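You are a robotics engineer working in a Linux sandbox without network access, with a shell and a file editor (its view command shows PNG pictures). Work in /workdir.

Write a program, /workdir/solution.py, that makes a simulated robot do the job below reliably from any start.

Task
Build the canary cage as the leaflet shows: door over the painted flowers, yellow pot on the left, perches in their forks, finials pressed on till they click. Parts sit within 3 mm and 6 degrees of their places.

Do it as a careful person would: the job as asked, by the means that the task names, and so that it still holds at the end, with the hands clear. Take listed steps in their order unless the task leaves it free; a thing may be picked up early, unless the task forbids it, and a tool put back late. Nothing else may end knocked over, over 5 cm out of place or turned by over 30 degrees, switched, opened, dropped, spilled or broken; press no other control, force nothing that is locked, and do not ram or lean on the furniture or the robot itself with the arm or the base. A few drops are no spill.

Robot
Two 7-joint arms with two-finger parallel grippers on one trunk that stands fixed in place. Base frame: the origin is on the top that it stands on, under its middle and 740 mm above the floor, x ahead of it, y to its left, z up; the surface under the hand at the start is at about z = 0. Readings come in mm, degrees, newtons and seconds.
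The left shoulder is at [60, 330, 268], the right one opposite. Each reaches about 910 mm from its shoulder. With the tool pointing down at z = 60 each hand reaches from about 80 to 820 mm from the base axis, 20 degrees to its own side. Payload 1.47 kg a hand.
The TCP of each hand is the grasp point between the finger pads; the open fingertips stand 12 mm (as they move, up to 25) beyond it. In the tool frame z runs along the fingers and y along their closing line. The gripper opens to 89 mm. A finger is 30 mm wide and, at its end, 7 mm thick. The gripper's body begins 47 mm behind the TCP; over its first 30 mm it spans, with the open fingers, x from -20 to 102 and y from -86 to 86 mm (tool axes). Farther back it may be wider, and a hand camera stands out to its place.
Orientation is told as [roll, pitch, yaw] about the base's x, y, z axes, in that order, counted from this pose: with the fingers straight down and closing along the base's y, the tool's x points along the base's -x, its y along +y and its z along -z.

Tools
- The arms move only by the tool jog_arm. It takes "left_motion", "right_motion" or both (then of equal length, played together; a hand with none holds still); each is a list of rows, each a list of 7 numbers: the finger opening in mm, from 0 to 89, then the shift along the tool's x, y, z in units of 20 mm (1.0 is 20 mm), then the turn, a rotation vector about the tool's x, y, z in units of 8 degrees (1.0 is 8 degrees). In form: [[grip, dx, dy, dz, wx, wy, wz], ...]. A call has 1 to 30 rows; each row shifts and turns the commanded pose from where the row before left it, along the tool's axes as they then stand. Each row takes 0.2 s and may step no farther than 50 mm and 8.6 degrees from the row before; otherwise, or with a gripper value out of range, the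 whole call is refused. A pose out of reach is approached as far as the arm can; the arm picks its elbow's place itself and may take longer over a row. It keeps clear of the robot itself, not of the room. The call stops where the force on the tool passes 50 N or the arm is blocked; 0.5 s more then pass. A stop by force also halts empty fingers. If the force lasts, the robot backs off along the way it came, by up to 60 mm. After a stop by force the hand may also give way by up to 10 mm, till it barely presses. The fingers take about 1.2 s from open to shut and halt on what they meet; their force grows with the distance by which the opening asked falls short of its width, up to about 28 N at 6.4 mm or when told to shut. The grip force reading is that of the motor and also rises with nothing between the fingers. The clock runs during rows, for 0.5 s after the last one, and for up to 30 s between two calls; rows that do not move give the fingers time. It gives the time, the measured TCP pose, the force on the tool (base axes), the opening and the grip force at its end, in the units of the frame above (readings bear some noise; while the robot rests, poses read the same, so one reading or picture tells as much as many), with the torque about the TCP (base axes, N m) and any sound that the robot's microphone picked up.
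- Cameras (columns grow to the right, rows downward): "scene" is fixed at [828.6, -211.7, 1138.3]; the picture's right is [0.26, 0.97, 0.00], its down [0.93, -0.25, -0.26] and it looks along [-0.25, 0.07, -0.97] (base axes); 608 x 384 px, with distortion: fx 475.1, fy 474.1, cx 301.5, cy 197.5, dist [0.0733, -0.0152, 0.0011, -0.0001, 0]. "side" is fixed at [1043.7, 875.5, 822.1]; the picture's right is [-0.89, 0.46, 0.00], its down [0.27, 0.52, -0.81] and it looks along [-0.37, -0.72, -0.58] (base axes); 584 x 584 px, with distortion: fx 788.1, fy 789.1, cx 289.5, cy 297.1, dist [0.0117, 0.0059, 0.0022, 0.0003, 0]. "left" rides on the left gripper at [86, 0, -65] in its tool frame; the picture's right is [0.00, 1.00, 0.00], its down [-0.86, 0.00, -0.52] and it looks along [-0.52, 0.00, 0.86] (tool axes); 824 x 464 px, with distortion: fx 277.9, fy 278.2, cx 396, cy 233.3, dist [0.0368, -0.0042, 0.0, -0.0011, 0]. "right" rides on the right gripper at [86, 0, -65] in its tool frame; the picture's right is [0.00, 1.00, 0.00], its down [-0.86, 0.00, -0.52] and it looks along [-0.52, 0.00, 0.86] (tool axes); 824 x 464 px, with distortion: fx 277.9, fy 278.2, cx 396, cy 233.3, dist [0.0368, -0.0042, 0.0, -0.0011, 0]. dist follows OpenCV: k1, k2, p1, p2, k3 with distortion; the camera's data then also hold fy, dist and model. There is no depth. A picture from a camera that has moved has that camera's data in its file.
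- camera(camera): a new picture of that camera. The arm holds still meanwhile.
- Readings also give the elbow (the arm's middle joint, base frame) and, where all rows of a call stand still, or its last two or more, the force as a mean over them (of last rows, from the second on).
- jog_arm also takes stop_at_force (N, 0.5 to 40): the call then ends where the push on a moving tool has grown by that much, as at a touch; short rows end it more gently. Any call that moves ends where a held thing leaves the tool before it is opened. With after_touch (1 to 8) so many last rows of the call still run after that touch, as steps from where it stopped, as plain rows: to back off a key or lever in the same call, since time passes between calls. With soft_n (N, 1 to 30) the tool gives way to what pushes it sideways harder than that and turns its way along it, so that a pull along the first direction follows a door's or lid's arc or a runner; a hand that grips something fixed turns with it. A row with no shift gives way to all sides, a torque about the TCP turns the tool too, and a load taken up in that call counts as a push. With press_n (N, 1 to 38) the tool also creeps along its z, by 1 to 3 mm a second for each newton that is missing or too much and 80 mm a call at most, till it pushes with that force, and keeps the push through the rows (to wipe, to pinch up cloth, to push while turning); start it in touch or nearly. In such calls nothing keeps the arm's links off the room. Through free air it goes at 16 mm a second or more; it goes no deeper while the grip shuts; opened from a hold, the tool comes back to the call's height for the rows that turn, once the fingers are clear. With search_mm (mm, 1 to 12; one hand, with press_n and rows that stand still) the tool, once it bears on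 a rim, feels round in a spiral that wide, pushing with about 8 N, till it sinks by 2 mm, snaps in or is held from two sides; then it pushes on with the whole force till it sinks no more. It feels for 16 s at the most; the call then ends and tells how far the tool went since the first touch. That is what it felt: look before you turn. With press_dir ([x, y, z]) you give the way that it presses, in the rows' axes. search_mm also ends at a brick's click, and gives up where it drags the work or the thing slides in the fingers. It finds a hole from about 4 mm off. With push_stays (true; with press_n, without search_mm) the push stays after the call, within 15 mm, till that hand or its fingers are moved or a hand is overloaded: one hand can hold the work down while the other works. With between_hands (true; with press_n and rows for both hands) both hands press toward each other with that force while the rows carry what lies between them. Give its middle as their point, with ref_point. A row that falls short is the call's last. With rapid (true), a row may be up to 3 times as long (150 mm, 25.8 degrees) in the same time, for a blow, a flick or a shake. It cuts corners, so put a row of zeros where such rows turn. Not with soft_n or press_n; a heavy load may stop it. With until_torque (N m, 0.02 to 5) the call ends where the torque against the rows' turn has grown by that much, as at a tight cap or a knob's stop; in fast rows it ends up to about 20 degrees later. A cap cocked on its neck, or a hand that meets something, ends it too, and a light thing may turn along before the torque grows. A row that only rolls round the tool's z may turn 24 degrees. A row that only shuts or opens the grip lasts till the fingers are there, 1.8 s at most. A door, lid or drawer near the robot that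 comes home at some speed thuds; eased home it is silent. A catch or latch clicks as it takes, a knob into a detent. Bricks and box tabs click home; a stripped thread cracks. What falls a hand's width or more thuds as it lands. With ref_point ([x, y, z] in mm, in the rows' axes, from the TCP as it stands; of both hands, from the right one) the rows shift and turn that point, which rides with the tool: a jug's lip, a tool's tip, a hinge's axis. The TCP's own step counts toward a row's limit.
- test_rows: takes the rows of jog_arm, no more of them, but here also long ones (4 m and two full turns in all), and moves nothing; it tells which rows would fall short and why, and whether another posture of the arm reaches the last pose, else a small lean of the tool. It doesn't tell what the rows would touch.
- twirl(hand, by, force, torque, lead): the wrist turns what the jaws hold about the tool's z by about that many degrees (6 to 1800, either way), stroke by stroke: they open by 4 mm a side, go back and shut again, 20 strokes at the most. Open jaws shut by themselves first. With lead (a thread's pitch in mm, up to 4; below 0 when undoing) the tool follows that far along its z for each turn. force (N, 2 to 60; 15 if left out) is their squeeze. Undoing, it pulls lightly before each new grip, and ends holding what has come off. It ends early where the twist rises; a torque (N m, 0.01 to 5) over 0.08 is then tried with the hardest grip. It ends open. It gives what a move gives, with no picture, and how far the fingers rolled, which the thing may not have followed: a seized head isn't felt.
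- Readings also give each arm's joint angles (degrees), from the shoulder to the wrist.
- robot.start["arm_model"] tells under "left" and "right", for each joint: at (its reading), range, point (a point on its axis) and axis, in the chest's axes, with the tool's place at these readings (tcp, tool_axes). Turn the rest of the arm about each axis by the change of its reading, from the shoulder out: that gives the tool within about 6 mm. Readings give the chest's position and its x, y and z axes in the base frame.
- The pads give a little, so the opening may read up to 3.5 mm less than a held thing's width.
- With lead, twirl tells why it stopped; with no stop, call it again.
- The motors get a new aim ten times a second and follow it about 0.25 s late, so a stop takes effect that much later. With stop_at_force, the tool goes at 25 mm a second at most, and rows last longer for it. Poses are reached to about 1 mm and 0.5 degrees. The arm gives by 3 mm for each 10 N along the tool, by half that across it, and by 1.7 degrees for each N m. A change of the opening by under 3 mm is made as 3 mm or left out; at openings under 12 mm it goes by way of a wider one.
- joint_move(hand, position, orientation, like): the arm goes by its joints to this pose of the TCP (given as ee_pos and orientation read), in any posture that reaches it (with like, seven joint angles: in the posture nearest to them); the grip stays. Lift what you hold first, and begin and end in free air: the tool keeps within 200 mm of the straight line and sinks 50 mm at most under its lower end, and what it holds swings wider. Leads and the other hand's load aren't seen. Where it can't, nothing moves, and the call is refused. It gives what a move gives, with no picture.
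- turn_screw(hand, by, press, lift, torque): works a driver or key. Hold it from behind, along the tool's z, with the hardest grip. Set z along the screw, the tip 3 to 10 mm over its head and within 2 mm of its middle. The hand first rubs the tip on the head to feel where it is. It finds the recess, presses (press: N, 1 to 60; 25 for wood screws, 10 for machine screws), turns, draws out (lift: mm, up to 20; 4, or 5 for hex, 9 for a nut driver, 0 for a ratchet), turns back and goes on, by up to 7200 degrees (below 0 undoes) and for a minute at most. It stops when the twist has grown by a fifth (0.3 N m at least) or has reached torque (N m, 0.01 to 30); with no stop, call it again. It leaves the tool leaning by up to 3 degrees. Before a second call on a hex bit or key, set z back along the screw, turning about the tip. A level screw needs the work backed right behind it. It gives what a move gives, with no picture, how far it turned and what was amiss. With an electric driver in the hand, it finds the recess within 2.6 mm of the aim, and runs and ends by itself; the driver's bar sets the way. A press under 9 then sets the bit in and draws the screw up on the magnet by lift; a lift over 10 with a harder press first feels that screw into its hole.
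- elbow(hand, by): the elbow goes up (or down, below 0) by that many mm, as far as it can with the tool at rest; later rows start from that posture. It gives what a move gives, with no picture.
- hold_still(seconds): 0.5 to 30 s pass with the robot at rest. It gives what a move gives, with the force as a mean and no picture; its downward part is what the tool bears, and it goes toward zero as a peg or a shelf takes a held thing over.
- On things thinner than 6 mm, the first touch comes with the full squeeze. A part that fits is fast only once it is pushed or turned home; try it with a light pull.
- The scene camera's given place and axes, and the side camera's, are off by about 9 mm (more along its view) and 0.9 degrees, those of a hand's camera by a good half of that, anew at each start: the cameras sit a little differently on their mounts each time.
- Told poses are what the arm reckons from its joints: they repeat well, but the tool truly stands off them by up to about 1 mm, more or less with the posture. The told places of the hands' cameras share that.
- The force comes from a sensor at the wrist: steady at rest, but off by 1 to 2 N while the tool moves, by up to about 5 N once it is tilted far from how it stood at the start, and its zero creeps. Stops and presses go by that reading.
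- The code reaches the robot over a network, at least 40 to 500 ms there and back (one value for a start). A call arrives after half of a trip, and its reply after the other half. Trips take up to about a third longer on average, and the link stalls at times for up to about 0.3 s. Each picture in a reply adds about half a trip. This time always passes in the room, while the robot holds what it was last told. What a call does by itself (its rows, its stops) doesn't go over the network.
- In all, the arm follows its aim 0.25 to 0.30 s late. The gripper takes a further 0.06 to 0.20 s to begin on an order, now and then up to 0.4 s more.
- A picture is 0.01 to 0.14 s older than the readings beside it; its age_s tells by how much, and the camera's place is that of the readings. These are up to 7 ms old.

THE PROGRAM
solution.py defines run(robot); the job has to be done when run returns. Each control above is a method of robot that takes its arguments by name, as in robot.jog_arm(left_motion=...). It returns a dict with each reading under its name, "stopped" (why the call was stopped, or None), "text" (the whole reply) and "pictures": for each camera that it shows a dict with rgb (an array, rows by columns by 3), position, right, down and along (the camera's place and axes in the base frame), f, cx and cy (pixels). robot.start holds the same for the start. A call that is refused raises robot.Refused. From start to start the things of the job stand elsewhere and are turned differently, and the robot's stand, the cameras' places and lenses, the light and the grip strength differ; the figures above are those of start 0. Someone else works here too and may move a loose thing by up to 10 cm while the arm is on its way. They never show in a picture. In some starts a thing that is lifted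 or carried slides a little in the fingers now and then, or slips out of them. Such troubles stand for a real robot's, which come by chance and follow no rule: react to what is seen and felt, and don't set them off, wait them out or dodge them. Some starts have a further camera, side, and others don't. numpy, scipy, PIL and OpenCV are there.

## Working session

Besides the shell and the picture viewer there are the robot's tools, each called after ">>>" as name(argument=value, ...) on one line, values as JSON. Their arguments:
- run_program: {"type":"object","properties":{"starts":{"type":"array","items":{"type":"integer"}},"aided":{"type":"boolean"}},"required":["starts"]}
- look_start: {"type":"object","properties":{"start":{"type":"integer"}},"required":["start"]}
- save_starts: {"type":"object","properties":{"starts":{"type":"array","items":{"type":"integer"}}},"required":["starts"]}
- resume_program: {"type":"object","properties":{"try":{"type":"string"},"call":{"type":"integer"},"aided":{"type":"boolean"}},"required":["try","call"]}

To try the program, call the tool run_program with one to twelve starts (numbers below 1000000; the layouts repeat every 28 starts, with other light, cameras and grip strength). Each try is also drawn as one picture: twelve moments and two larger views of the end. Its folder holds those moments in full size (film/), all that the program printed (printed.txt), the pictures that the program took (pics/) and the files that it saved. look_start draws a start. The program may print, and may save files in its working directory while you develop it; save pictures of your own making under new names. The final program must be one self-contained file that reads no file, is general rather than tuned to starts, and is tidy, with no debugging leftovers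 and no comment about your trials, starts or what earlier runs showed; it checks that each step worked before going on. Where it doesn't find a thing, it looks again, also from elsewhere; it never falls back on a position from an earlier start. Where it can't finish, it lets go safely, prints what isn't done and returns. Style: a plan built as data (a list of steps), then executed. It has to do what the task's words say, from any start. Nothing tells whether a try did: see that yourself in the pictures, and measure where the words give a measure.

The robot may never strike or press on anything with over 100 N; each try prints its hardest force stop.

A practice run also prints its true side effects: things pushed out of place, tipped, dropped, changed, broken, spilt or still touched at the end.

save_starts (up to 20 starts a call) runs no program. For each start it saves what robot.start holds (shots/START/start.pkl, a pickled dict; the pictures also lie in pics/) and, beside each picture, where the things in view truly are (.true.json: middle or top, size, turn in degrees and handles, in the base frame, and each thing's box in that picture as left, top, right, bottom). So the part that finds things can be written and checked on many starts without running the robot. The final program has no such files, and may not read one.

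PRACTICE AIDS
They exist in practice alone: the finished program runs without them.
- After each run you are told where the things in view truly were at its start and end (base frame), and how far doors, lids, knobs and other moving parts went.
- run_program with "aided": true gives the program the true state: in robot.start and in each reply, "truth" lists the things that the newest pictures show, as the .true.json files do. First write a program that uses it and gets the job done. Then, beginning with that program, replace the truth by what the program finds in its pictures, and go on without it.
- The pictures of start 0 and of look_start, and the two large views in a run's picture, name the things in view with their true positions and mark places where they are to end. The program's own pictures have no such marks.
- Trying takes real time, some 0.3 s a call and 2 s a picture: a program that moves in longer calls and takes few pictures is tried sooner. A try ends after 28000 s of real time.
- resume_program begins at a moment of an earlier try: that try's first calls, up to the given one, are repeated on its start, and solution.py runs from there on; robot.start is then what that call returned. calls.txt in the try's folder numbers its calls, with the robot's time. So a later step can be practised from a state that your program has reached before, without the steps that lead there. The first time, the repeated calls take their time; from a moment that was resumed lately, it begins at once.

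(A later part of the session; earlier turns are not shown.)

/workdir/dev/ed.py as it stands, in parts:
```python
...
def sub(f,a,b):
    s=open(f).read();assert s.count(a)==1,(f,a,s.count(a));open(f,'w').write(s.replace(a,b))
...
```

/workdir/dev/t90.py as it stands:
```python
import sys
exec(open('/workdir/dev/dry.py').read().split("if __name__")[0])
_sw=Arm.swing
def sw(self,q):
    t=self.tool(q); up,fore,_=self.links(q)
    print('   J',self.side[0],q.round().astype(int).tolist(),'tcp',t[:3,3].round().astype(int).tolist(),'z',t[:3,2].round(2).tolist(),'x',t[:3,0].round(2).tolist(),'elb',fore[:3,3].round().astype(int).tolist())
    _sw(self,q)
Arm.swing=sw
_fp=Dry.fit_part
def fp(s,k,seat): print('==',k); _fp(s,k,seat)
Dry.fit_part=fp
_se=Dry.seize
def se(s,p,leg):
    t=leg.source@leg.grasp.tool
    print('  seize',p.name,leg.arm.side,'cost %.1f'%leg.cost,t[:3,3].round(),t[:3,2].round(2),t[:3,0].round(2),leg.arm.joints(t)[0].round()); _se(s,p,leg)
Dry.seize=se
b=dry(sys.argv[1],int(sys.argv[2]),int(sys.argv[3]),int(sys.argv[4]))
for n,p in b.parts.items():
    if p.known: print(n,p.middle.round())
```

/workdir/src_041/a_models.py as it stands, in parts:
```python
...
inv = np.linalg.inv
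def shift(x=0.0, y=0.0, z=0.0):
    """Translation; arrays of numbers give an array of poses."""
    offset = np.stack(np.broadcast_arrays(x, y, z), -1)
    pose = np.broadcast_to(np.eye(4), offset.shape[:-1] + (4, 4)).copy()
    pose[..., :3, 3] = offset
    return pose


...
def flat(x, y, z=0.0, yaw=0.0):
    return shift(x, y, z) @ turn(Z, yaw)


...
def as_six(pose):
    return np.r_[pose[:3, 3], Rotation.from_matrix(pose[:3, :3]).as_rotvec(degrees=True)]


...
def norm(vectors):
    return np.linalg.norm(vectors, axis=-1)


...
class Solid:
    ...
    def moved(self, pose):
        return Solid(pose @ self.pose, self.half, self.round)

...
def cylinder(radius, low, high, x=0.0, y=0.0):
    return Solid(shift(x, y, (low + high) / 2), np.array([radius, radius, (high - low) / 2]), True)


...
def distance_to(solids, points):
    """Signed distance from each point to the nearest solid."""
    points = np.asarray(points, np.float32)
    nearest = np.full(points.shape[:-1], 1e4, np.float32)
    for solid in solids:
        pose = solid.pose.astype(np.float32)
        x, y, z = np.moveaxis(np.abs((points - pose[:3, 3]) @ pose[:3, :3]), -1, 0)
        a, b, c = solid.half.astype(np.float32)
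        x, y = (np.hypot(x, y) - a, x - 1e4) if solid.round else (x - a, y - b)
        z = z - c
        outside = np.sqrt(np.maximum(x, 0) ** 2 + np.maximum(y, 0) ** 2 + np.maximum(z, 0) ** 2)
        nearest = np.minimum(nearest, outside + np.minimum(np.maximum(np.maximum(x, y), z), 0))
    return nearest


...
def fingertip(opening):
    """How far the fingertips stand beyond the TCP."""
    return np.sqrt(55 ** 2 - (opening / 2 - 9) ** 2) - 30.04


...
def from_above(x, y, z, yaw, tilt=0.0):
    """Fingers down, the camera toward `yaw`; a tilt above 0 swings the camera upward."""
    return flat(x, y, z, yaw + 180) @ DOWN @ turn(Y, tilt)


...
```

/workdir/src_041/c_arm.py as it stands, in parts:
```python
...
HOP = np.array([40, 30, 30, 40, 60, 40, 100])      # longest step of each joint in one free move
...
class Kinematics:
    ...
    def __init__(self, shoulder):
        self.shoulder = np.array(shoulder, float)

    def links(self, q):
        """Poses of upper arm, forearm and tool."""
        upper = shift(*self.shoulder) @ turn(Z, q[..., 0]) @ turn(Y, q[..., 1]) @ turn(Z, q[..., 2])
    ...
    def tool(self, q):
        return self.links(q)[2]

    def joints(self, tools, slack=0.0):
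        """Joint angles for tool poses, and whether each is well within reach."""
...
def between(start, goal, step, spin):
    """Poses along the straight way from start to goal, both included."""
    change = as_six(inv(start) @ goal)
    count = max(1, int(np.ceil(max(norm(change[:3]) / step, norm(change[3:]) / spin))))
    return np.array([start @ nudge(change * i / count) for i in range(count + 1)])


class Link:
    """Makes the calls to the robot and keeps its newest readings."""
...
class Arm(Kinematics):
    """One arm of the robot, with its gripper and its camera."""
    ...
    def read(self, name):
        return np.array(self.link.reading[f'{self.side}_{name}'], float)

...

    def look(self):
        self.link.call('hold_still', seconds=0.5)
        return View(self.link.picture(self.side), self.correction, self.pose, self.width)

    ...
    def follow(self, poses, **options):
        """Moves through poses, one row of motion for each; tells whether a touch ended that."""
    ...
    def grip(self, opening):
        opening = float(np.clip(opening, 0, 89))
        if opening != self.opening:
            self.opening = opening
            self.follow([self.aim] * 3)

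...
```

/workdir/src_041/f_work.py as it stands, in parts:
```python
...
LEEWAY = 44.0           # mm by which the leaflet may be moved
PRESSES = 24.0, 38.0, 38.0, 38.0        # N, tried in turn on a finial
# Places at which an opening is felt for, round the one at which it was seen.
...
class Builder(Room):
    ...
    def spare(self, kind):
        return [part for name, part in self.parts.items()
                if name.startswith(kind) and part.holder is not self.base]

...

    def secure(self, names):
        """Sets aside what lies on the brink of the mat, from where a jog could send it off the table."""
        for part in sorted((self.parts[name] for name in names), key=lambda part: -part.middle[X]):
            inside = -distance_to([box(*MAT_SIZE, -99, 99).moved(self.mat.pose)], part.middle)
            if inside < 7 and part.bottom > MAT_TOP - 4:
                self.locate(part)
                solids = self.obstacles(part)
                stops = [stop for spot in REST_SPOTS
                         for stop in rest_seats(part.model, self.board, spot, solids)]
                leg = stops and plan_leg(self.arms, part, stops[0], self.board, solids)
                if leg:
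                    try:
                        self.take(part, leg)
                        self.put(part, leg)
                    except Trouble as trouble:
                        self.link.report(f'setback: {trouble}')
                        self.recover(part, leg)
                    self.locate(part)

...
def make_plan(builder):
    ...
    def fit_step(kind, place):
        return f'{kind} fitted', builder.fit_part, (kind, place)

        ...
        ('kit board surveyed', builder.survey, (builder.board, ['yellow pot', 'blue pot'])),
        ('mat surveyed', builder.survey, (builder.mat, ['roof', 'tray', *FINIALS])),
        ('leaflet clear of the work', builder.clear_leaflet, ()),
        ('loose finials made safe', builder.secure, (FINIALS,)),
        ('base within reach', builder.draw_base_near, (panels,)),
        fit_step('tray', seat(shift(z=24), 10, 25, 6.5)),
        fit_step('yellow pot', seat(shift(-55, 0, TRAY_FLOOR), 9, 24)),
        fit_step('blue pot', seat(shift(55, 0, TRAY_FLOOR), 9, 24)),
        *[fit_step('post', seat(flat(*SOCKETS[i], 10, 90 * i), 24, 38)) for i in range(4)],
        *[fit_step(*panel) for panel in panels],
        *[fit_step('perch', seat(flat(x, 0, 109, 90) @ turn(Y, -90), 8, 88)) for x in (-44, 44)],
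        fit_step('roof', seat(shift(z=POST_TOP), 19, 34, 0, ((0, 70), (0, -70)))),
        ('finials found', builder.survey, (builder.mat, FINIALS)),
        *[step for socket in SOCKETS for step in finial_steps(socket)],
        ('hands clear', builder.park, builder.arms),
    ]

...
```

```bash
cd /workdir && cat dev/ed.py | head -20; python - <<'E'
exec(open('dev/ed.py').read())
sub(C,"""        self.shoulder = np.array(shoulder, float)

""","""        self.shoulder = np.array(shoulder, float)
        self.neighbour = []     # solids of the other arm, if this one has to work right beside that

""")
sub(C,"""        for solid in solids:
            reach""","""        for solid in (*solids, *self.neighbour):
            reach""")
sub(C,"""    def look(self):
""","""    def turn_from(self, point):
        \"\"\"From now on it parks with its back to a point; gives the solids of its pedestal and shoulder.\"\"\"
        x, y, _ = self.shoulder - point
        swing = np.clip(np.degrees(np.arctan2(y, x)), -140, 140)
        self.parking = self.tool(np.array([swing, -10, 0, 90, 0, 100, 0]))
        solids = cylinder(80, 0, 640), cylinder(92, 180, 520, y=-75 * np.sign(self.shoulder[Y]))
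        return [solid.moved(flat(*self.shoulder[:2], 0, swing)) for solid in solids]

    def look(self):
""")
sub(F,"""PRESSES = ""","""ELBOW_ROOM = 250.0      # mm that a hand needs between a post and the other arm's shoulder
PRESSES = """)
sub(F,"""    def secure(self, names):
""","""    def make_room(self):
        \"\"\"Turns an arm away if it stands right by the posts, so that the other hand gets at them.\"\"\"
        posts = np.mean([post.middle for post in self.spare('post')], 0)
        for arm, other in (self.arms, self.arms[::-1]):
            if norm((arm.shoulder - posts)[:2]) < ELBOW_ROOM:
                other.neighbour = arm.turn_from(posts)

    def secure(self, names):
""")
sub(F,"""        *[fit_step('post',""","""        ('room made by the posts', builder.make_room, ()),
        *[fit_step('post',""")
E
diff -r src src_041; time python dev/t90.py 040_start57 0 7 23 2>&1 | grep -A200 "== post" | grep -v "^   J [lr] \[-\?27, -32" | cut -c1-170 | head -150
```

```text
A,B,C,D,E_,F=['/workdir/src/%s.py'%n for n in('a_models','b_vision','c_arm','d_plan','e_look','f_work')]
def sub(f,a,b):
    s=open(f).read();assert s.count(a)==1,(f,a,s.count(a));open(f,'w').write(s.replace(a,b))
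def between(f,a,b,new):
    s=open(f).read();assert s.count(a)==1,(f,a,s.count(a));i=s.index(a);j=len(s) if b is None else s.index(b,i);open(f,'w').write(s[:i]+new+s[j:])
diff -r src/c_arm.py src_041/c_arm.py
20d19
<         self.neighbour = []     # solids of the other arm, if this one has to work right beside that
67c66
<         for solid in (*solids, *self.neighbour):
---
>         for solid in solids:
213,220d211
< 
<     def turn_from(self, point):
<         """From now on it parks with its back to a point; gives the solids of its pedestal and shoulder."""
<         x, y, _ = self.shoulder - point
<         swing = np.clip(np.degrees(np.arctan2(y, x)), -140, 140)
<         self.parking = self.tool(np.array([swing, -10, 0, 90, 0, 100, 0]))
<         solids = cylinder(80, 0, 640), cylinder(92, 180, 520, y=-75 * np.sign(self.shoulder[Y]))
<         return [solid.moved(flat(*self.shoulder[:2], 0, swing)) for solid in solids]
diff -r src/f_work.py src_041/f_work.py
10d9
< ELBOW_ROOM = 250.0      # mm that a hand needs between a post and the other arm's shoulder
441,447d439
<     def make_room(self):
<         """Turns an arm away if it stands right by the posts, so that the other hand gets at them."""
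<         posts = np.mean([post.middle for post in self.spare('post')], 0)
<         for arm, other in (self.arms, self.arms[::-1]):
<             if norm((arm.shoulder - posts)[:2]) < ELBOW_ROOM:
<                 other.neighbour = arm.turn_from(posts)
< 
551d542
<         ('room made by the posts', builder.make_room, ()),
== post
  seize post 3 left cost 5.2 [136. 225. 180.] [-0.3  0.4 -0.9] [ 0.6 -0.7 -0.5] [-52. -41.  -0. 159.  -1.  92.  -2.]
   J l [-52, -8, 0, 123, 7, 84, 28] tcp [297, 74, 240] z [-0.11, 0.32, -0.94] x [0.13, -0.94, -0.33] elb [65, 323, 566]
   J l [-52, -36, 0, 148, -1, 98, -2] tcp [154, 204, 227] z [-0.33, 0.38, -0.87] x [0.56, -0.66, -0.5] elb [-22, 433, 535]
   J l [-42, -26, 0, 109, -1, 112, -17] tcp [252, 156, 413] z [-0.2, 0.16, -0.97] x [0.88, -0.4, -0.25] elb [-1, 384, 554]
   J l [-32, -10, 0, 85, 0, 105, -31] tcp [390, 127, 482] z [-0.0, 0.0, -1.0] x [1.0, -0.01, -0.0] elb [61, 330, 566]
   J l [-11, 10, 0, 89, -26, 96, -60] tcp [496, 128, 336] z [-0.33, -0.38, -0.87] x [0.57, 0.65, -0.5] elb [161, 310, 547]
== post
  seize post 4 right cost 3.7 [ 92. 192. 181.] [-0.2  0.2 -1. ] [ 0.6 -0.7 -0.3] [ 83.   6.   0. 121.  16.  44. 122.]
   J l [27, 9, 0, 98, -19, 86, -38] tcp [514, 474, 279] z [-0.03, -0.39, -0.92] x [0.35, 0.86, -0.38] elb [146, 374, 549]
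   J l [64, 3, 0, 95, -13, 91, -26] tcp [307, 715, 339] z [0.14, -0.23, -0.96] x [0.0, 0.97, -0.23] elb [88, 389, 558]
   J l [101, -4, 0, 93, -6, 95, -13] tcp [3, 759, 397] z [0.12, -0.05, -0.99] x [-0.4, 0.91, -0.1] elb [53, 363, 564]
   J l [138, -10, 0, 90, 0, 100, 0] tcp [-239, 597, 455] z [-0.0, 0.0, -1.0] x [-0.75, 0.67, 0.0] elb [59, 331, 566]
   J r [9, -21, 0, 114, 5, 84, 43] tcp [431, -248, 376] z [0.04, 0.09, -1.0] x [0.83, -0.56, -0.02] elb [5, -339, 560]
   J r [45, -10, 0, 116, 10, 68, 83] tcp [355, 16, 310] z [-0.03, 0.19, -0.98] x [0.75, -0.64, -0.15] elb [61, -329, 566]
   J r [81, 1, 0, 118, 15, 52, 123] tcp [101, 181, 234] z [-0.17, 0.2, -0.97] x [0.63, -0.73, -0.26] elb [69, -273, 560]
   J r [75, -5, 0, 94, 6, 87, 75] tcp [156, 124, 412] z [-0.08, 0.11, -0.99] x [1.0, -0.0, -0.08] elb [67, -304, 564]
   J r [68, -10, 0, 85, 0, 105, 22] tcp [206, 29, 482] z [-0.0, -0.0, -1.0] x [0.7, 0.71, -0.0] elb [60, -329, 566]
   J r [61, -11, 0, 99, -8, 93, -30] tcp [287, 9, 410] z [0.11, -0.08, -0.99] x [-0.01, 1.0, -0.08] elb [57, -334, 566]
   J r [54, -12, 0, 113, -15, 81, -83] tcp [351, -34, 337] z [0.2, -0.17, -0.97] x [-0.73, 0.63, -0.26] elb [54, -339, 565]
== post
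  seize post 2 right cost 4.3 [175. 263. 181.] [-0.2  0.2 -1. ] [ 0.6 -0.7 -0.3] [ 75.  22.   0.  99.  16.  52. 116.]
   J r [64, 4, 0, 112, -1, 61, 20] tcp [280, 121, 232] z [0.03, 0.03, -1.0] x [0.71, 0.71, 0.04] elb [92, -263, 556]
   J r [74, 18, 0, 96, 15, 59, 116] tcp [185, 252, 234] z [-0.17, 0.2, -0.97] x [0.63, -0.73, -0.26] elb [99, -196, 531]
   J r [48, 5, 0, 67, 10, 97, 141] tcp [365, 73, 509] z [-0.0, 0.25, -0.97] x [-0.01, -0.97, -0.25] elb [113, -271, 555]
   J r [23, -11, 0, 88, 6, 89, 154] tcp [457, -131, 497] z [0.17, 0.19, -0.97] x [-0.63, -0.73, -0.26] elb [56, -332, 566]
== post
  seize post 1 right cost 4.8 [217. 299. 181.] [-0.2  0.2 -1. ] [ 0.6 -0.7 -0.3] [ 72.  31.   0.  85.  15.  57. 114.]
   J r [35, -13, 0, 112, 4, 75, 140] tcp [408, -63, 356] z [0.05, 0.13, -0.99] x [-0.27, -0.95, -0.14] elb [47, -339, 565]
   J r [47, -10, 0, 85, 0, 105, 132] tcp [324, -46, 482] z [-0.0, -0.0, -1.0] x [0.1, -1.0, 0.0] elb [60, -329, 566]
   J r [59, 9, 0, 83, 7, 84, 123] tcp [309, 141, 375] z [-0.08, 0.12, -0.99] x [0.42, -0.9, -0.14] elb [110, -247, 550]
   J r [71, 28, 0, 82, 15, 64, 115] tcp [226, 288, 234] z [-0.17, 0.2, -0.97] x [0.63, -0.73, -0.26] elb [120, -158, 503]
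   J r [48, 27, 0, 44, 14, 108, 98] tcp [382, 126, 455] z [-0.17, 0.17, -0.97] x [0.69, -0.69, -0.23] elb [179, -196, 506]
   J r [26, 25, 0, 44, 15, 115, 73] tcp [495, -41, 457] z [-0.2, 0.17, -0.97] x [0.73, -0.63, -0.26] elb [215, -253, 510]
== back panel
  seize back panel right cost 3.3 [278. 112. 160.] [-0.  0. -1.] [ 0.7 -0.8 -0. ] [ 64.   9.   0. 118.   0.  53. 113.]
   J r [36, 18, 0, 67, 7, 98, 79] tcp [477, 15, 386] z [-0.11, 0.07, -0.99] x [0.74, -0.66, -0.13] elb [175, -246, 529]
   J r [45, -10, 0, 85, 0, 105, 90] tcp [332, -54, 482] z [-0.0, -0.0, -1.0] x [0.71, -0.7, 0.0] elb [60, -329, 566]
   J r [55, -2, 0, 99, 0, 83, 102] tcp [330, 49, 354] z [-0.0, 0.0, -1.0] x [0.68, -0.73, -0.0] elb [83, -297, 563]
   J r [64, 5, 0, 113, 0, 62, 113] tcp [279, 112, 215] z [-0.0, 0.0, -1.0] x [0.65, -0.76, -0.0] elb [95, -260, 555]
   J r [47, 10, 0, 77, 0, 92, 47] tcp [412, 52, 392] z [0.0, -0.0, -1.0] x [1.0, -0.0, 0.0] elb [131, -253, 547]
   J r [31, 16, 0, 69, 0, 94, -18] tcp [527, -50, 390] z [0.0, -0.0, -1.0] x [0.65, 0.76, -0.0] elb [174, -261, 534]
   J l [105, -14, 0, 99, -8, 88, -25] tcp [-15, 744, 441] z [0.1, 0.16, -0.98] x [-0.64, 0.77, 0.06] elb [66, 309, 565]
   J l [72, -19, 0, 109, -16, 75, -50] tcp [256, 723, 433] z [0.34, 0.16, -0.93] x [-0.54, 0.84, -0.05] elb [46, 287, 562]
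   J l [38, -23, 0, 118, -24, 63, -75] tcp [458, 547, 427] z [0.54, -0.05, -0.84] x [-0.41, 0.86, -0.31] elb [7, 288, 558]
   J l [5, -28, 0, 127, -33, 50, -99] tcp [519, 293, 421] z [0.56, -0.37, -0.74] x [-0.29, 0.75, -0.59] elb [-30, 322, 552]
   J l [-28, -32, 0, 136, -41, 38, -124] tcp [433, 60, 410] z [0.38, -0.66, -0.64] x [-0.32, 0.56, -0.77] elb [-38, 383, 544]
   J l [5, -28, 0, 127, -33, 50, -99] tcp [519, 293, 421] z [0.56, -0.37, -0.74] x [-0.29, 0.75, -0.59] elb [-30, 322, 552]
   J l [38, -23, 0, 118, -24, 63, -75] tcp [458, 547, 427] z [0.54, -0.05, -0.84] x [-0.41, 0.86, -0.31] elb [7, 288, 558]
   J l [72, -19, 0, 109, -16, 75, -50] tcp [256, 723, 433] z [0.34, 0.16, -0.93] x [-0.54, 0.84, -0.05] elb [46, 287, 562]
   J l [105, -14, 0, 99, -8, 88, -25] tcp [-15, 744, 441] z [0.1, 0.16, -0.98] x [-0.64, 0.77, 0.06] elb [66, 309, 565]
   J l [138, -10, 0, 90, 0, 100, 0] tcp [-239, 597, 455] z [-0.0, 0.0, -1.0] x [-0.75, 0.67, 0.0] elb [59, 331, 566]
== end panel
  seize end panel 2 left cost 3.2 [218. 106. 160.] [-0.  0. -1.] [ 0.7 -0.8 -0. ] [-55. -36.  -0. 160.  -0.  56.  -5.]
   J r [3, -6, 0, 101, 0, 85, -7] tcp [505, -309, 363] z [-0.0, -0.0, -1.0] x [0.99, 0.17, -0.0] elb [81, -329, 565]
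   J l [100, -16, 0, 103, 0, 93, -1] tcp [-4, 708, 414] z [0.0, -0.0, -1.0] x [-0.19, 0.98, -0.0] elb [65, 300, 564]
   J l [61, -22, 0, 115, 0, 87, -2] tcp [235, 647, 370] z [0.0, -0.0, -1.0] x [0.45, 0.89, -0.0] elb [31, 277, 559]
   J l [22, -28, 0, 128, 0, 80, -3] tcp [371, 458, 321] z [-0.0, -0.0, -1.0] x [0.9, 0.43, -0.0] elb [-23, 296, 552]
   J l [-16, -34, 0, 140, 0, 73, -4] tcp [355, 244, 269] z [-0.0, -0.0, -1.0] x [0.98, -0.21, -0.0] elb [-54, 363, 541]
   J l [-55, -40, 0, 153, 0, 67, -5] tcp [218, 106, 215] z [-0.0, 0.0, -1.0] x [0.65, -0.76, -0.0] elb [-25, 450, 527]
   J l [-41, -11, 0, 96, 0, 94, 4] tcp [368, 61, 422] z [-0.0, -0.0, -1.0] x [0.71, -0.71, 0.0] elb [58, 332, 566]
   J l [-28, 16, 0, 70, 0, 94, 13] tcp [542, 78, 390] z [0.0, -0.0, -1.0] x [0.76, -0.65, 0.0] elb [177, 269, 535]
   J r [2, -30, 0, 123, 20, 67, 65] tcp [459, -245, 412] z [0.33, 0.33, -0.89] x [0.42, -0.89, -0.17] elb [-40, -334, 548]
   J r [31, -28, 0, 133, 40, 35, 126] tcp [445, -35, 409] z [0.38, 0.66, -0.64] x [-0.32, -0.56, -0.77] elb [-16, -376, 552]
   J r [2, -30, 0, 123, 20, 67, 65] tcp [459, -245, 412] z [0.33, 0.33, -0.89] x [0.42, -0.89, -0.17] elb [-40, -334, 548]
== end panel
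  seize end panel 1 right cost 3.1 [163.  96. 160.] [-0.  0. -1.] [-0.7  0.8  0. ] [ 76.  -1.   0. 130.   0.  51. -54.]
   J l [5, 14, 0, 90, 0, 76, 10] tcp [606, 378, 284] z [0.0, -0.0, -1.0] x [1.0, -0.09, 0.0] elb [181, 341, 540]
   J l [38, 8, 0, 90, 0, 82, 8] tcp [467, 652, 332] z [0.0, -0.0, -1.0] x [0.86, 0.51, 0.0] elb [132, 387, 551]
   J l [72, 2, 0, 90, 0, 88, 5] tcp [212, 789, 377] z [0.0, 0.0, -1.0] x [0.4, 0.92, 0.0] elb [79, 389, 559]
   J l [105, -4, 0, 90, 0, 94, 3] tcp [-55, 759, 418] z [0.0, 0.0, -1.0] x [-0.22, 0.98, 0.0] elb [52, 361, 564]
   J l [138, -10, 0, 90, 0, 100, 0] tcp [-239, 597, 455] z [-0.0, 0.0, -1.0] x [-0.75, 0.67, 0.0] elb [59, 331, 566]
   J r [8, -23, 0, 117, 0, 86, -16] tcp [413, -282, 367] z [-0.0, 0.0, -1.0] x [0.92, 0.4, 0.0] elb [-6, -339, 558]
   J r [42, -14, 0, 121, 0, 73, -35] tcp [361, -58, 294] z [-0.0, 0.0, -1.0] x [0.22, 0.97, 0.0] elb [45, -343, 565]
   J r [76, -5, 0, 125, 0, 60, -54] tcp [163, 96, 215] z [-0.0, 0.0, -1.0] x [-0.65, 0.76, 0.0] elb [66, -304, 564]
   J r [58, -8, 0, 99, 0, 89, 13] tcp [288, 34, 390] z [0.0, -0.0, -1.0] x [0.71, 0.71, -0.0] elb [65, -322, 566]
   J r [40, -10, 0, 101, 0, 89, 80] tcp [384, -63, 390] z [0.0, -0.0, -1.0] x [0.76, -0.65, 0.0] elb [60, -330, 566]
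   J l [101, -6, 0, 90, -12, 100, -18] tcp [31, 743, 429] z [0.21, -0.04, -0.98] x [-0.45, 0.89, -0.13] elb [56, 351, 565]
   J l [64, -2, 0, 91, -24, 100, -36] tcp [335, 662, 414] z [0.29, -0.31, -0.91] x [-0.08, 0.94, -0.34] elb [78, 367, 563]
   J l [27, 2, 0, 91, -35, 100, -53] tcp [509, 393, 408] z [0.06, -0.61, -0.79] x [0.22, 0.78, -0.58] elb [115, 358, 559]
   J l [-10, 6, 0, 92, -47, 100, -71] tcp [460, 68, 410] z [-0.38, -0.66, -0.64] x [0.32, 0.56, -0.77] elb [140, 316, 554]
   J l [27, 2, 0, 91, -35, 100, -53] tcp [509, 393, 408] z [0.06, -0.61, -0.79] x [0.22, 0.78, -0.58] elb [115, 358, 559]
   J l [64, -2, 0, 91, -24, 100, -36] tcp [335, 662, 414] z [0.29, -0.31, -0.91] x [-0.08, 0.94, -0.34] elb [78, 367, 563]
   J l [101, -6, 0, 90, -12, 100, -18] tcp [31, 743, 429] z [0.21, -0.04, -0.98] x [-0.45, 0.89, -0.13] elb [56, 351, 565]
   J l [138, -10, 0, 90, 0, 100, 0] tcp [-239, 597, 455] z [-0.0, 0.0, -1.0] x [-0.75, 0.67, 0.0] elb [59, 331, 566]
== door panel
  seize door panel left cost 3.2 [320. 148. 160.] [-0.  0. -1.] [ 0.7 -0.8 -0. ] [-35. -25.  -0. 153.  -0.  52.  14.]
   J r [5, -20, 0, 119, 0, 81, 40] tcp [434, -301, 339] z [-0.0, -0.0, -1.0] x [0.82, -0.58, 0.0] elb [9, -334, 561]
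   J l [104, -14, 0, 101, 0, 93, 3] tcp [-33, 714, 411] z [0.0, -0.0, -1.0] x [-0.19, 0.98, -0.0] elb [64, 311, 565]
   J l [69, -18, 0, 113, 0, 85, 6] tcp [198, 689, 364] z [0.0, -0.0, -1.0] x [0.45, 0.89, -0.0] elb [46, 293, 563]
   J l [34, -22, 0, 124, 0, 78, 9] tcp [364, 537, 316] z [-0.0, -0.0, -1.0] x [0.9, 0.43, -0.0] elb [11, 297, 560]
   J l [0, -25, 0, 135, 0, 70, 12] tcp [406, 328, 266] z [-0.0, -0.0, -1.0] x [0.98, -0.21, -0.0] elb [-19, 330, 555]
   J l [-35, -29, 0, 146, 0, 63, 14] tcp [320, 148, 215] z [-0.0, 0.0, -1.0] x [0.65, -0.76, -0.0] elb [-20, 386, 549]
   J l [-37, -16, 0, 105, 0, 91, -37] tcp [372, 97, 398] z [-0.0, -0.0, -1.0] x [1.0, -0.0, -0.0] elb [37, 347, 564]
   J l [-39, -2, 0, 93, 0, 89, -88] tcp [421, 41, 390] z [0.0, -0.0, -1.0] x [0.65, 0.76, -0.0] elb [93, 304, 563]
   J r [-15, -11, 0, 95, 16, 106, 19] tcp [425, -358, 435] z [-0.1, 0.29, -0.95] x [0.84, -0.48, -0.23] elb [55, -329, 566]
   J r [-4, 10, 0, 77, 31, 113, 34] tcp [495, -228, 426] z [-0.3, 0.5, -0.81] x [0.77, -0.37, -0.52] elb [161, -337, 548]
   J r [7, 31, 0, 59, 47, 120, 50] tcp [516, -89, 402] z [-0.56, 0.57, -0.6] x [0.6, -0.22, -0.77] elb [252, -306, 494]
   J r [-4, 10, 0, 77, 31, 113, 34] tcp [495, -228, 426] z [-0.3, 0.5, -0.81] x [0.77, -0.37, -0.52] elb [161, -337, 548]
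   J r [-15, -11, 0, 95, 16, 106, 19] tcp [425, -358, 435] z [-0.1, 0.29, -0.95] x [0.84, -0.48, -0.23] elb [55, -329, 566]
== perch
  seize perch 1 right cost 3.8 [359. 179.  46.] [-0.  0. -1.] [-0.7  0.8  0. ] [ 59.  36.   0.  98.   0.  46. -71.]
   J l [0, -3, 0, 112, 0, 71, -67] tcp [523, 328, 278] z [0.0, -0.0, -1.0] x [0.39, 0.92, -0.0] elb [97, 330, 563]
   J l [34, -5, 0, 107, 0, 78, -50] tcp [436, 587, 323] z [0.0, -0.0, -1.0] x [0.09, 1.0, -0.0] elb [83, 346, 564]
   J l [69, -6, 0, 101, 0, 85, -34] tcp [219, 744, 368] z [0.0, 0.0, -1.0] x [-0.22, 0.98, 0.0] elb [67, 348, 565]
   J l [104, -8, 0, 96, 0, 93, -17] tcp [-40, 743, 412] z [0.0, 0.0, -1.0] x [-0.51, 0.86, 0.0] elb [58, 340, 565]
   J l [138, -10, 0, 90, 0, 100, 0] tcp [-239, 597, 455] z [-0.0, 0.0, -1.0] x [-0.75, 0.67, 0.0] elb [59, 331, 566]
   J r [-5, -21, 0, 99, 0, 102, -15] tcp [397, -360, 462] z [-0.0, 0.0, -1.0] x [0.98, 0.18, -0.0] elb [4, -325, 560]
   J r [16, -10, 0, 85, 0, 105, -34] tcp [432, -220, 482] z [-0.0, -0.0, -1.0] x [0.64, 0.77, -0.0] elb [61, -330, 566]
   J r [38, 9, 0, 90, 0, 82, -53] tcp [472, -8, 329] z [-0.0, 0.0, -1.0] x [-0.01, 1.0, 0.0] elb [136, -270, 549]
   J r [59, 28, 0, 94, 0, 58, -71] tcp [359, 179, 141] z [-0.0, 0.0, -1.0] x [-0.65, 0.76, 0.0] elb [153, -173, 503]
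   J r [54, 10, 0, 90, 0, 80, -34] tcp [368, 98, 317] z [-0.0, 0.0, -1.0] x [0.03, 1.0, 0.0] elb [119, -248, 548]
   J r [49, -10, 0, 85, 0, 105, 3] tcp [314, -38, 482] z [-0.0, -0.0, -1.0] x [0.7, 0.71, -0.0] elb [60, -329, 566]
   J r [44, 1, 0, 94, 1, 80, 41] tcp [419, 18, 370] z [0.05, 0.07, -1.0] x [1.0, 0.05, 0.05] elb [100, -292, 560]
   J r [38, 11, 0, 103, 2, 56, 78] tcp [502, 28, 244] z [0.11, 0.13, -0.99] x [0.76, -0.65, 0.0] elb [145, -263, 545]
== perch
  seize perch 2 right cost 3.8 [392. 207.  46.] [-0.  0. -1.] [-0.7  0.8  0. ] [ 58.  43.   0.  85.   0.  52. -72.]
   J r [43, 2, 0, 98, 1, 75, 40] tcp [426, 22, 337] z [0.05, 0.07, -1.0] x [1.0, 0.05, 0.05] elb [104, -289, 559]
   J r [48, -10, 0, 85, 0, 105, 3] tcp [318, -41, 482] z [-0.0, -0.0, -1.0] x [0.7, 0.72, -0.0] elb [60, -329, 566]
   J r [53, 14, 0, 84, 0, 81, -35] tcp [389, 110, 318] z [-0.0, 0.0, -1.0] x [0.03, 1.0, 0.0] elb [134, -231, 539]
   J r [58, 39, 0, 83, 0, 58, -72] tcp [392, 207, 101] z [-0.0, 0.0, -1.0] x [-0.65, 0.76, 0.0] elb [178, -140, 464]
   J r [53, 14, 0, 84, 0, 82, -34] tcp [387, 108, 325] z [-0.0, 0.0, -1.0] x [0.04, 1.0, 0.0] elb [132, -233, 540]
   J r [48, -10, 0, 85, 0, 105, 4] tcp [318, -41, 482] z [-0.0, -0.0, -1.0] x [0.71, 0.7, -0.0] elb [60, -329, 566]
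   J r [38, 11, 0, 99, -2, 80, 80] tcp [449, -34, 245] z [-0.11, -0.13, -0.98] x [0.76, -0.65, 0.0] elb [145, -263, 545]
== roof
   J r [29, -10, 0, 85, 0, 105, 72] tcp [399, -142, 482] z [-0.0, -0.0, -1.0] x [0.73, -0.69, -0.0] elb [61, -330, 566]
   J r [19, 13, 0, 89, -18, 69, 65] tcp [635, -195, 325] z [0.26, -0.22, -0.94] x [0.72, -0.6, 0.34] elb [172, -290, 541]
   J r [-6, 22, 0, 77, 15, 80, 92] tcp [652, -331, 306] z [0.04, 0.25, -0.97] x [-0.17, -0.95, -0.26] elb [217, -346, 520]
  seize roof right cost 3.0 [ 671. -225.   96.] [ 0. -0. -1.] [ 0.7 -0.7  0. ] [10. 37.  0. 88. -0. 56. 53.]
   J r [10, 31, 0, 80, 0, 69, 53] tcp [671, -224, 191] z [0.0, -0.0, -1.0] x [0.73, -0.68, 0.0] elb [254, -296, 491]
   J r [15, 10, 0, 77, 0, 93, 35] tcp [560, -195, 393] z [0.0, -0.0, -1.0] x [0.94, -0.34, 0.0] elb [160, -303, 547]
   J r [20, -10, 0, 85, 0, 105, 17] tcp [423, -195, 482] z [-0.0, -0.0, -1.0] x [1.0, 0.05, -0.0] elb [61, -330, 566]
   J r [31, 14, 0, 84, 0, 82, -18] tcp [528, -48, 321] z [0.0, -0.0, -1.0] x [0.65, 0.76, -0.0] elb [163, -268, 540]
040_start57 L1 0  370calls 27s
leaflet [ 500. -402.   80.]
base [476.  -3.  17.]
board [272. 196.  16.]
mat [ 608. -274.    7.]
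roof [475.  -3. 226.]
tray [476.  -3.  33.]
yellow pot [511.  38.  42.]
blue pot [440. -45.  43.]
post 1 [597.  31. 105.]
post 2 [ 460. -128.  106.]
post 3 [491. 122. 105.]
post 4 [354. -37. 105.]
back panel [525. -46. 104.]
end panel 1 [407. -83. 104.]
end panel 2 [544.  76. 104.]
door panel [426.  39. 104.]
real	0m27.605s
user	0m25.687s
sys	0m0.386s
```

```bash
cd /workdir; cat src/a_models.py src/b_vision.py src/c_arm.py > solution.py; cat >> solution.py <<'E'

def run(robot):
    link = Link(robot); L, R = arms = [Arm(link, s) for s in ('left', 'right')]
    out = open('probe.txt', 'w')
    for arm in arms:
        pose = arm.pose; pose[Z, 3] = max(pose[Z, 3], 430)
        arm.follow(between(arm.aim, pose, 30, 5)[1:]); arm.swing(arm.joints(arm.parking)[0])
    posts = (215, 301), (173, 265), (132, 229), (90, 193)
    u = np.array([-0.656, 0.755, 0])
    def go(arm, q):
        a = arm.posture
        for hop in np.linspace(a, q, 2 + int(np.max(np.abs(q - a) / HOP)))[1:]: arm.swing(hop)
    def tool(p, tilt, off=0): return shift(*(off * u)) @ flat(*p, 14, -49) @ from_above(0, 0, 152, 0, -tilt) @ shift(z=10 - fingertip(20))
    def probe(arm, cases):
        for i, tilt in cases:
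            for off in (0, 5, 10):
                t = tool(posts[i], tilt, off)
                way = np.array([arm.aim, shift(z=60) @ t @ shift(z=-55), t @ shift(z=-55), t, *[shift(z=z) @ t for z in (40, 100, 160, 220)]])
                rows = [[34, *(as_six(s) / (20, 20, 20, 8, 8, 8)).tolist()] for s in inv(way[:-1]) @ way[1:]]
                try: text = robot.test_rows(**{arm.side + '_motion': rows})['text']
                except robot.Refused as e: text = 'REFUSED %s' % e
                print(arm.side, 'post', i + 1, 'tilt', tilt, 'off', off, t[:3, 3].round(), text.replace('\n', ' | ')[:700], file=out, flush=True)
    def visit(arm, cases, home):
        for i, tilt in cases:
            t = tool(posts[i], tilt) @ shift(z=-55)
            try: arm.swing(arm.joints(t)[0]); text = 'ok'; arm.swing(home)
            except Trouble as e: text = str(e)
            print('visit', arm.side, i + 1, tilt, text, file=out, flush=True)
    go(L, np.array([138., -10, 0, 90, 0, 100, 0]))
    home = R.joints(from_above(240, 130, 400, -49, -20))[0]; R.grip(34); go(R, home)
    probe(R, [(0, 0), (0, 15), (0, 30), (1, 15), (1, 30), (2, 15), (2, 30), (3, 0), (3, 15), (3, 30)])
    visit(R, [(0, 15), (1, 15), (1, 30), (2, 30), (3, 15)], home)
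    go(R, R.joints(R.parking)[0])
    home = L.joints(from_above(240, 140, 400, -49, -20))[0]; L.grip(34); go(L, home)
    probe(L, [(0, 30), (1, 30), (2, 30), (3, 30)])
    visit(L, [(2, 30), (0, 30)], home)
E
```

```text
(no output)
```

>>> run_program(starts=[57], aided=true)

```text
start 57: the program ran to its end; ended at 82 s after 76 calls; force stops 0; side effects: none; picture: runs/043_start57/film.png
truly, at the start (base frame, mm): cage base middle [475.0, -3.0, 17.0], turned -131.0 degrees; floor tray middle [726.0, -75.0, 23.0], turned 134.0 degrees; cage roof middle [671.0, -223.0, 65.0], turned 137.0 degrees; corner post middle [90.0, 193.0, 106.0], turned 131.0 degrees; corner post middle [132.0, 229.0, 106.0], turned 131.0 degrees; corner post middle [173.0, 265.0, 106.0], turned 131.0 degrees; corner post middle [215.0, 301.0, 106.0], turned 131.0 degrees; door panel middle [299.0, 164.0, 84.0], turned 131.0 degrees; back panel middle [266.0, 136.0, 84.0], turned -49.0 degrees; end panel middle [200.0, 126.0, 84.0], turned 131.0 degrees; end panel middle [164.0, 95.0, 84.0], turned 131.0 degrees; perch middle [360.0, 177.0, 28.0], turned 131.0 degrees; perch middle [393.0, 205.0, 28.0], turned 131.0 degrees; seed pot middle [289.0, 268.0, 29.0], turned 131.0 degrees; water pot middle [320.0, 343.0, 29.0], turned -136.0 degrees; finial middle [830.0, -150.0, 23.0], turned 117.0 degrees
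truly, at the end (base frame, mm): cage base middle [475.0, -3.0, 17.0], turned -131.0 degrees; floor tray middle [726.0, -75.0, 23.0], turned 134.0 degrees; cage roof middle [671.0, -223.0, 65.0], turned 137.0 degrees; corner post middle [90.0, 193.0, 106.0], turned 131.0 degrees; corner post middle [132.0, 229.0, 106.0], turned 131.0 degrees; corner post middle [173.0, 265.0, 106.0], turned 131.0 degrees; corner post middle [215.0, 301.0, 106.0], turned 131.0 degrees; door panel middle [299.0, 164.0, 84.0], turned 131.0 degrees; back panel middle [266.0, 136.0, 84.0], turned -49.0 degrees; end panel middle [200.0, 126.0, 84.0], turned 131.0 degrees; end panel middle [164.0, 95.0, 84.0], turned 131.0 degrees; perch middle [360.0, 177.0, 28.0], turned 131.0 degrees; perch middle [393.0, 205.0, 28.0], turned 131.0 degrees; seed pot middle [289.0, 268.0, 29.0], turned 131.0 degrees; water pot middle [320.0, 343.0, 29.0], turned -136.0 degrees; finial middle [830.0, -150.0, 23.0], turned 117.0 degrees
```

```bash
cd /workdir && cp solution_041.py solution.py; cut -c1-200 runs/043_start57/probe.txt; cat runs/043_start57/printed.txt
```

```text
right post 1 tilt 0 off 0 [215. 301. 181.] right hand would fall short: row 1, 2, 3, 4, 5, 6, 7 (row 1: the arm would meet the other arm; short by 22.0 mm and 2.0 degrees; no clear posture reaches the
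right post 1 tilt 0 off 5 [212. 305. 181.] right hand would fall short: row 1, 2, 3, 4, 5, 6, 7 (row 1: the arm would meet the other arm; short by 27.0 mm and 3.0 degrees; no clear posture reaches the
right post 1 tilt 0 off 10 [208. 309. 181.] right hand would fall short: row 1, 2, 3, 4, 5, 6, 7 (row 1: the arm would meet the other arm; short by 31.0 mm and 3.0 degrees; no clear posture reaches th
right post 1 tilt 15 off 0 [218. 298. 180.] every row is in reach
right post 1 tilt 15 off 5 [214. 302. 180.] every row is in reach
right post 1 tilt 15 off 10 [211. 306. 180.] right hand would fall short: row 5, 6, 7 (row 5: the arm would meet the other arm; short by 28.0 mm and 0.0 degrees; another posture of the arm reaches the
right post 1 tilt 30 off 0 [220. 295. 179.] every row is in reach
right post 1 tilt 30 off 5 [217. 299. 179.] every row is in reach
right post 1 tilt 30 off 10 [213. 303. 179.] every row is in reach
right post 2 tilt 15 off 0 [176. 262. 180.] every row is in reach
right post 2 tilt 15 off 5 [172. 266. 180.] right hand would fall short: row 5, 6, 7 (row 5: the arm would meet the other arm; short by 16.0 mm and 0.0 degrees; another posture of the arm reaches the 
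right post 2 tilt 15 off 10 [169. 270. 180.] right hand would fall short: row 5, 6, 7 (row 5: the arm would meet the other arm; short by 36.0 mm and 0.0 degrees; another posture of the arm reaches the
right post 2 tilt 30 off 0 [178. 259. 179.] every row is in reach
right post 2 tilt 30 off 5 [175. 263. 179.] every row is in reach
right post 2 tilt 30 off 10 [171. 267. 179.] every row is in reach
right post 3 tilt 15 off 0 [135. 226. 180.] every row is in reach
right post 3 tilt 15 off 5 [131. 230. 180.] every row is in reach
right post 3 tilt 15 off 10 [128. 234. 180.] every row is in reach
right post 3 tilt 30 off 0 [137. 223. 179.] every row is in reach
right post 3 tilt 30 off 5 [134. 227. 179.] every row is in reach
right post 3 tilt 30 off 10 [130. 231. 179.] every row is in reach
right post 4 tilt 0 off 0 [ 90. 193. 181.] every row is in reach
right post 4 tilt 0 off 5 [ 87. 197. 181.] every row is in reach
right post 4 tilt 0 off 10 [ 83. 201. 181.] right hand would fall short: row 1, 2, 3, 5, 6, 7 (row 1: the arm would meet the other arm; short by 4.0 mm and 0.0 degrees; another posture of the arm reac
right post 4 tilt 15 off 0 [ 93. 190. 180.] every row is in reach
right post 4 tilt 15 off 5 [ 89. 194. 180.] every row is in reach
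right post 4 tilt 15 off 10 [ 86. 198. 180.] every row is in reach
right post 4 tilt 30 off 0 [ 95. 187. 179.] every row is in reach
right post 4 tilt 30 off 5 [ 92. 191. 179.] every row is in reach
right post 4 tilt 30 off 10 [ 88. 195. 179.] every row is in reach
visit right 1 15 ok
visit right 2 15 ok
visit right 2 30 ok
visit right 3 30 ok
visit right 4 15 ok
left post 1 tilt 30 off 0 [220. 295. 179.] every row is in reach
left post 1 tilt 30 off 5 [217. 299. 179.] every row is in reach
left post 1 tilt 30 off 10 [213. 303. 179.] every row is in reach
left post 2 tilt 30 off 0 [178. 259. 179.] every row is in reach
left post 2 tilt 30 off 5 [175. 263. 179.] every row is in reach
left post 2 tilt 30 off 10 [171. 267. 179.] every row is in reach
left post 3 tilt 30 off 0 [137. 223. 179.] every row is in reach
left post 3 tilt 30 off 5 [134. 227. 179.] every row is in reach
left post 3 tilt 30 off 10 [130. 231. 179.] every row is in reach
left post 4 tilt 30 off 0 [ 95. 187. 179.] every row is in reach
left post 4 tilt 30 off 5 [ 92. 191. 179.] every row is in reach
left post 4 tilt 30 off 10 [ 88. 195. 179.] every row is in reach
visit left 3 30 ok
visit left 1 30 ok
```

```bash
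cd /workdir && sed -i 's/cylinder(92, 180, 520, y=-75 \* np.sign/cylinder(102, 240, 460, y=-65 * np.sign/' src/c_arm.py && for s in 0 1 2 3 4 5; do python dev/t90.py 040_start$((29+28*(s%2))) $s 7 15 2>&1 | grep -E "seize post|L1" | cut -c1-170; done
```

```text
  seize post 4 right cost 3.7 [ 88. 190. 182.] [ 0.2  0.2 -1. ] [-0.7 -0.6 -0.3] [  91.    6.    0.  120.  -16.   45. -119.]
  seize post 1 left cost 5.2 [221. 305. 181.] [-0.4 -0.3 -0.9] [ 0.7  0.6 -0.5] [ 12. -39.   0. 158. -14.  88. -25.]
  seize post 3 left cost 8.2 [137. 223. 181.] [-0.3  0.4 -0.9] [ 0.6 -0.7 -0.5] [-52. -40.  -0. 158.  -1.  92.  -2.]
  seize post 3 left cost 3.0 [448. 199. 183.] [-0. -0. -1.] [ 1.  -0.1 -0. ] [-19.  -8.  -0. 134.  -0.  54. -14.]
  seize post 2 left cost 8.1 [179. 259. 181.] [-0.3  0.4 -0.9] [ 0.6 -0.7 -0.5] [-40. -39.  -0. 158.   5.  91.   9.]
  seize post 2 left cost 3.0 [448. 199. 183.] [-0. -0. -1.] [ 1.  -0.1 -0. ] [-19.  -8.  -0. 134.  -0.  54. -14.]
040_start29 L1 0  13:l8,l 14:l8,l 212calls 23s
  seize post 3 left cost 5.2 [135. 225. 180.] [-0.3  0.4 -0.9] [ 0.6 -0.7 -0.5] [-52. -41.  -0. 159.  -1.  92.  -2.]
  seize post 4 right cost 3.7 [ 91. 192. 181.] [-0.2  0.2 -1. ] [ 0.6 -0.7 -0.3] [ 83.   6.   0. 121.  16.  44. 122.]
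  seize post 1 left cost 6.3 [218. 297. 179.] [-0.3  0.4 -0.9] [-0.6  0.7  0.5] [ -28.  -36.   -0.  157.   11.   88. -162.]
  seize post 2 left cost 8.1 [177. 261. 179.] [-0.3  0.4 -0.9] [ 0.6 -0.7 -0.5] [-39. -40.  -0. 159.   5.  91.   9.]
  seize post 2 left cost 3.0 [361. 300. 181.] [-0.  0. -1.] [ 1.  -0.1 -0. ] [ -6. -31.  -0. 153.   0.  58.  -1.]
040_start57 L1 1  14:l8,l 195calls 16s
  seize post 3 left cost 5.2 [137. 224. 181.] [-0.3  0.4 -0.9] [ 0.6 -0.7 -0.5] [-52. -41.  -0. 159.  -1.  92.  -2.]
  seize post 4 right cost 3.7 [ 93. 191. 182.] [-0.2  0.2 -1. ] [ 0.6 -0.7 -0.3] [ 83.   6.   0. 121.  16.  44. 121.]
  seize post 1 left cost 6.3 [220. 296. 181.] [-0.3  0.4 -0.9] [-0.6  0.7  0.5] [ -28.  -36.   -0.  156.   10.   88. -162.]
  seize post 2 left cost 8.1 [178. 260. 181.] [-0.3  0.4 -0.9] [ 0.6 -0.7 -0.5] [-39. -40.  -0. 158.   5.  91.   9.]
  seize post 2 left cost 3.0 [447. 200. 183.] [-0. -0. -1.] [ 1.  -0.1 -0. ] [-18.  -9.  -0. 134.  -0.  54. -14.]
040_start29 L1 2  14:l8,l 187calls 16s
  seize post 3 left cost 5.2 [133. 225. 180.] [-0.3  0.4 -0.9] [ 0.6 -0.7 -0.5] [-52. -41.  -0. 159.  -1.  92.  -2.]
  seize post 4 right cost 3.7 [ 89. 192. 181.] [-0.2  0.2 -1. ] [ 0.6 -0.7 -0.3] [ 83.   6.   0. 121.  16.  44. 122.]
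  seize post 1 left cost 6.3 [217. 296. 179.] [-0.3  0.4 -0.9] [-0.6  0.7  0.5] [ -28.  -37.   -0.  157.   10.   88. -162.]
  seize post 2 left cost 8.1 [175. 260. 179.] [-0.3  0.4 -0.9] [ 0.6 -0.7 -0.5] [-40. -40.  -0. 159.   5.  91.   9.]
  seize post 2 left cost 3.0 [359. 298. 181.] [-0.  0. -1.] [ 1.  -0.1 -0. ] [ -6. -31.  -0. 153.   0.  58.  -1.]
040_start57 L1 3  14:l8,l 194calls 17s
  seize post 3 left cost 5.2 [136. 224. 181.] [-0.3  0.4 -0.9] [ 0.6 -0.7 -0.5] [-52. -41.  -0. 159.  -1.  92.  -2.]
  seize post 4 right cost 3.7 [ 92. 191. 182.] [-0.2  0.2 -1. ] [ 0.6 -0.7 -0.3] [ 83.   6.   0. 121.  16.  44. 122.]
  seize post 1 left cost 6.3 [220. 295. 181.] [-0.3  0.4 -0.9] [-0.6  0.7  0.5] [ -28.  -36.   -0.  156.   11.   88. -161.]
  seize post 2 left cost 8.1 [178. 260. 181.] [-0.3  0.4 -0.9] [ 0.6 -0.7 -0.5] [-40. -40.  -0. 158.   5.  91.   9.]
  seize post 2 left cost 3.0 [447. 198. 183.] [-0. -0. -1.] [ 1.  -0.1 -0. ] [-19.  -8.  -0. 134.  -0.  54. -14.]
040_start29 L1 4  14:l8,l 189calls 16s
  seize post 4 right cost 3.7 [ 85. 190. 181.] [ 0.2  0.2 -1. ] [-0.7 -0.6 -0.3] [  91.    6.    0.  121.  -16.   45. -119.]
  seize post 1 left cost 5.2 [219. 305. 179.] [-0.4 -0.3 -0.9] [ 0.7  0.6 -0.5] [ 12. -39.   0. 159. -14.  88. -25.]
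  seize post 3 left cost 8.2 [135. 223. 180.] [-0.3  0.4 -0.9] [ 0.6 -0.7 -0.5] [-52. -40.  -0. 159.  -2.  92.  -3.]
  seize post 3 left cost 3.0 [361. 298. 181.] [-0.  0. -1.] [ 1.  -0.1 -0. ] [ -6. -31.  -0. 153.   0.  58.  -2.]
  seize post 2 left cost 8.1 [176. 259. 179.] [-0.3  0.4 -0.9] [ 0.6 -0.7 -0.5] [-40. -40.  -0. 158.   5.  91.   8.]
  seize post 2 left cost 3.0 [361. 298. 181.] [-0.  0. -1.] [ 1.  -0.1 -0. ] [ -6. -31.  -0. 153.   0.  58.  -2.]
040_start57 L1 5  13:l8,l 14:l8,l 221calls 24s
```

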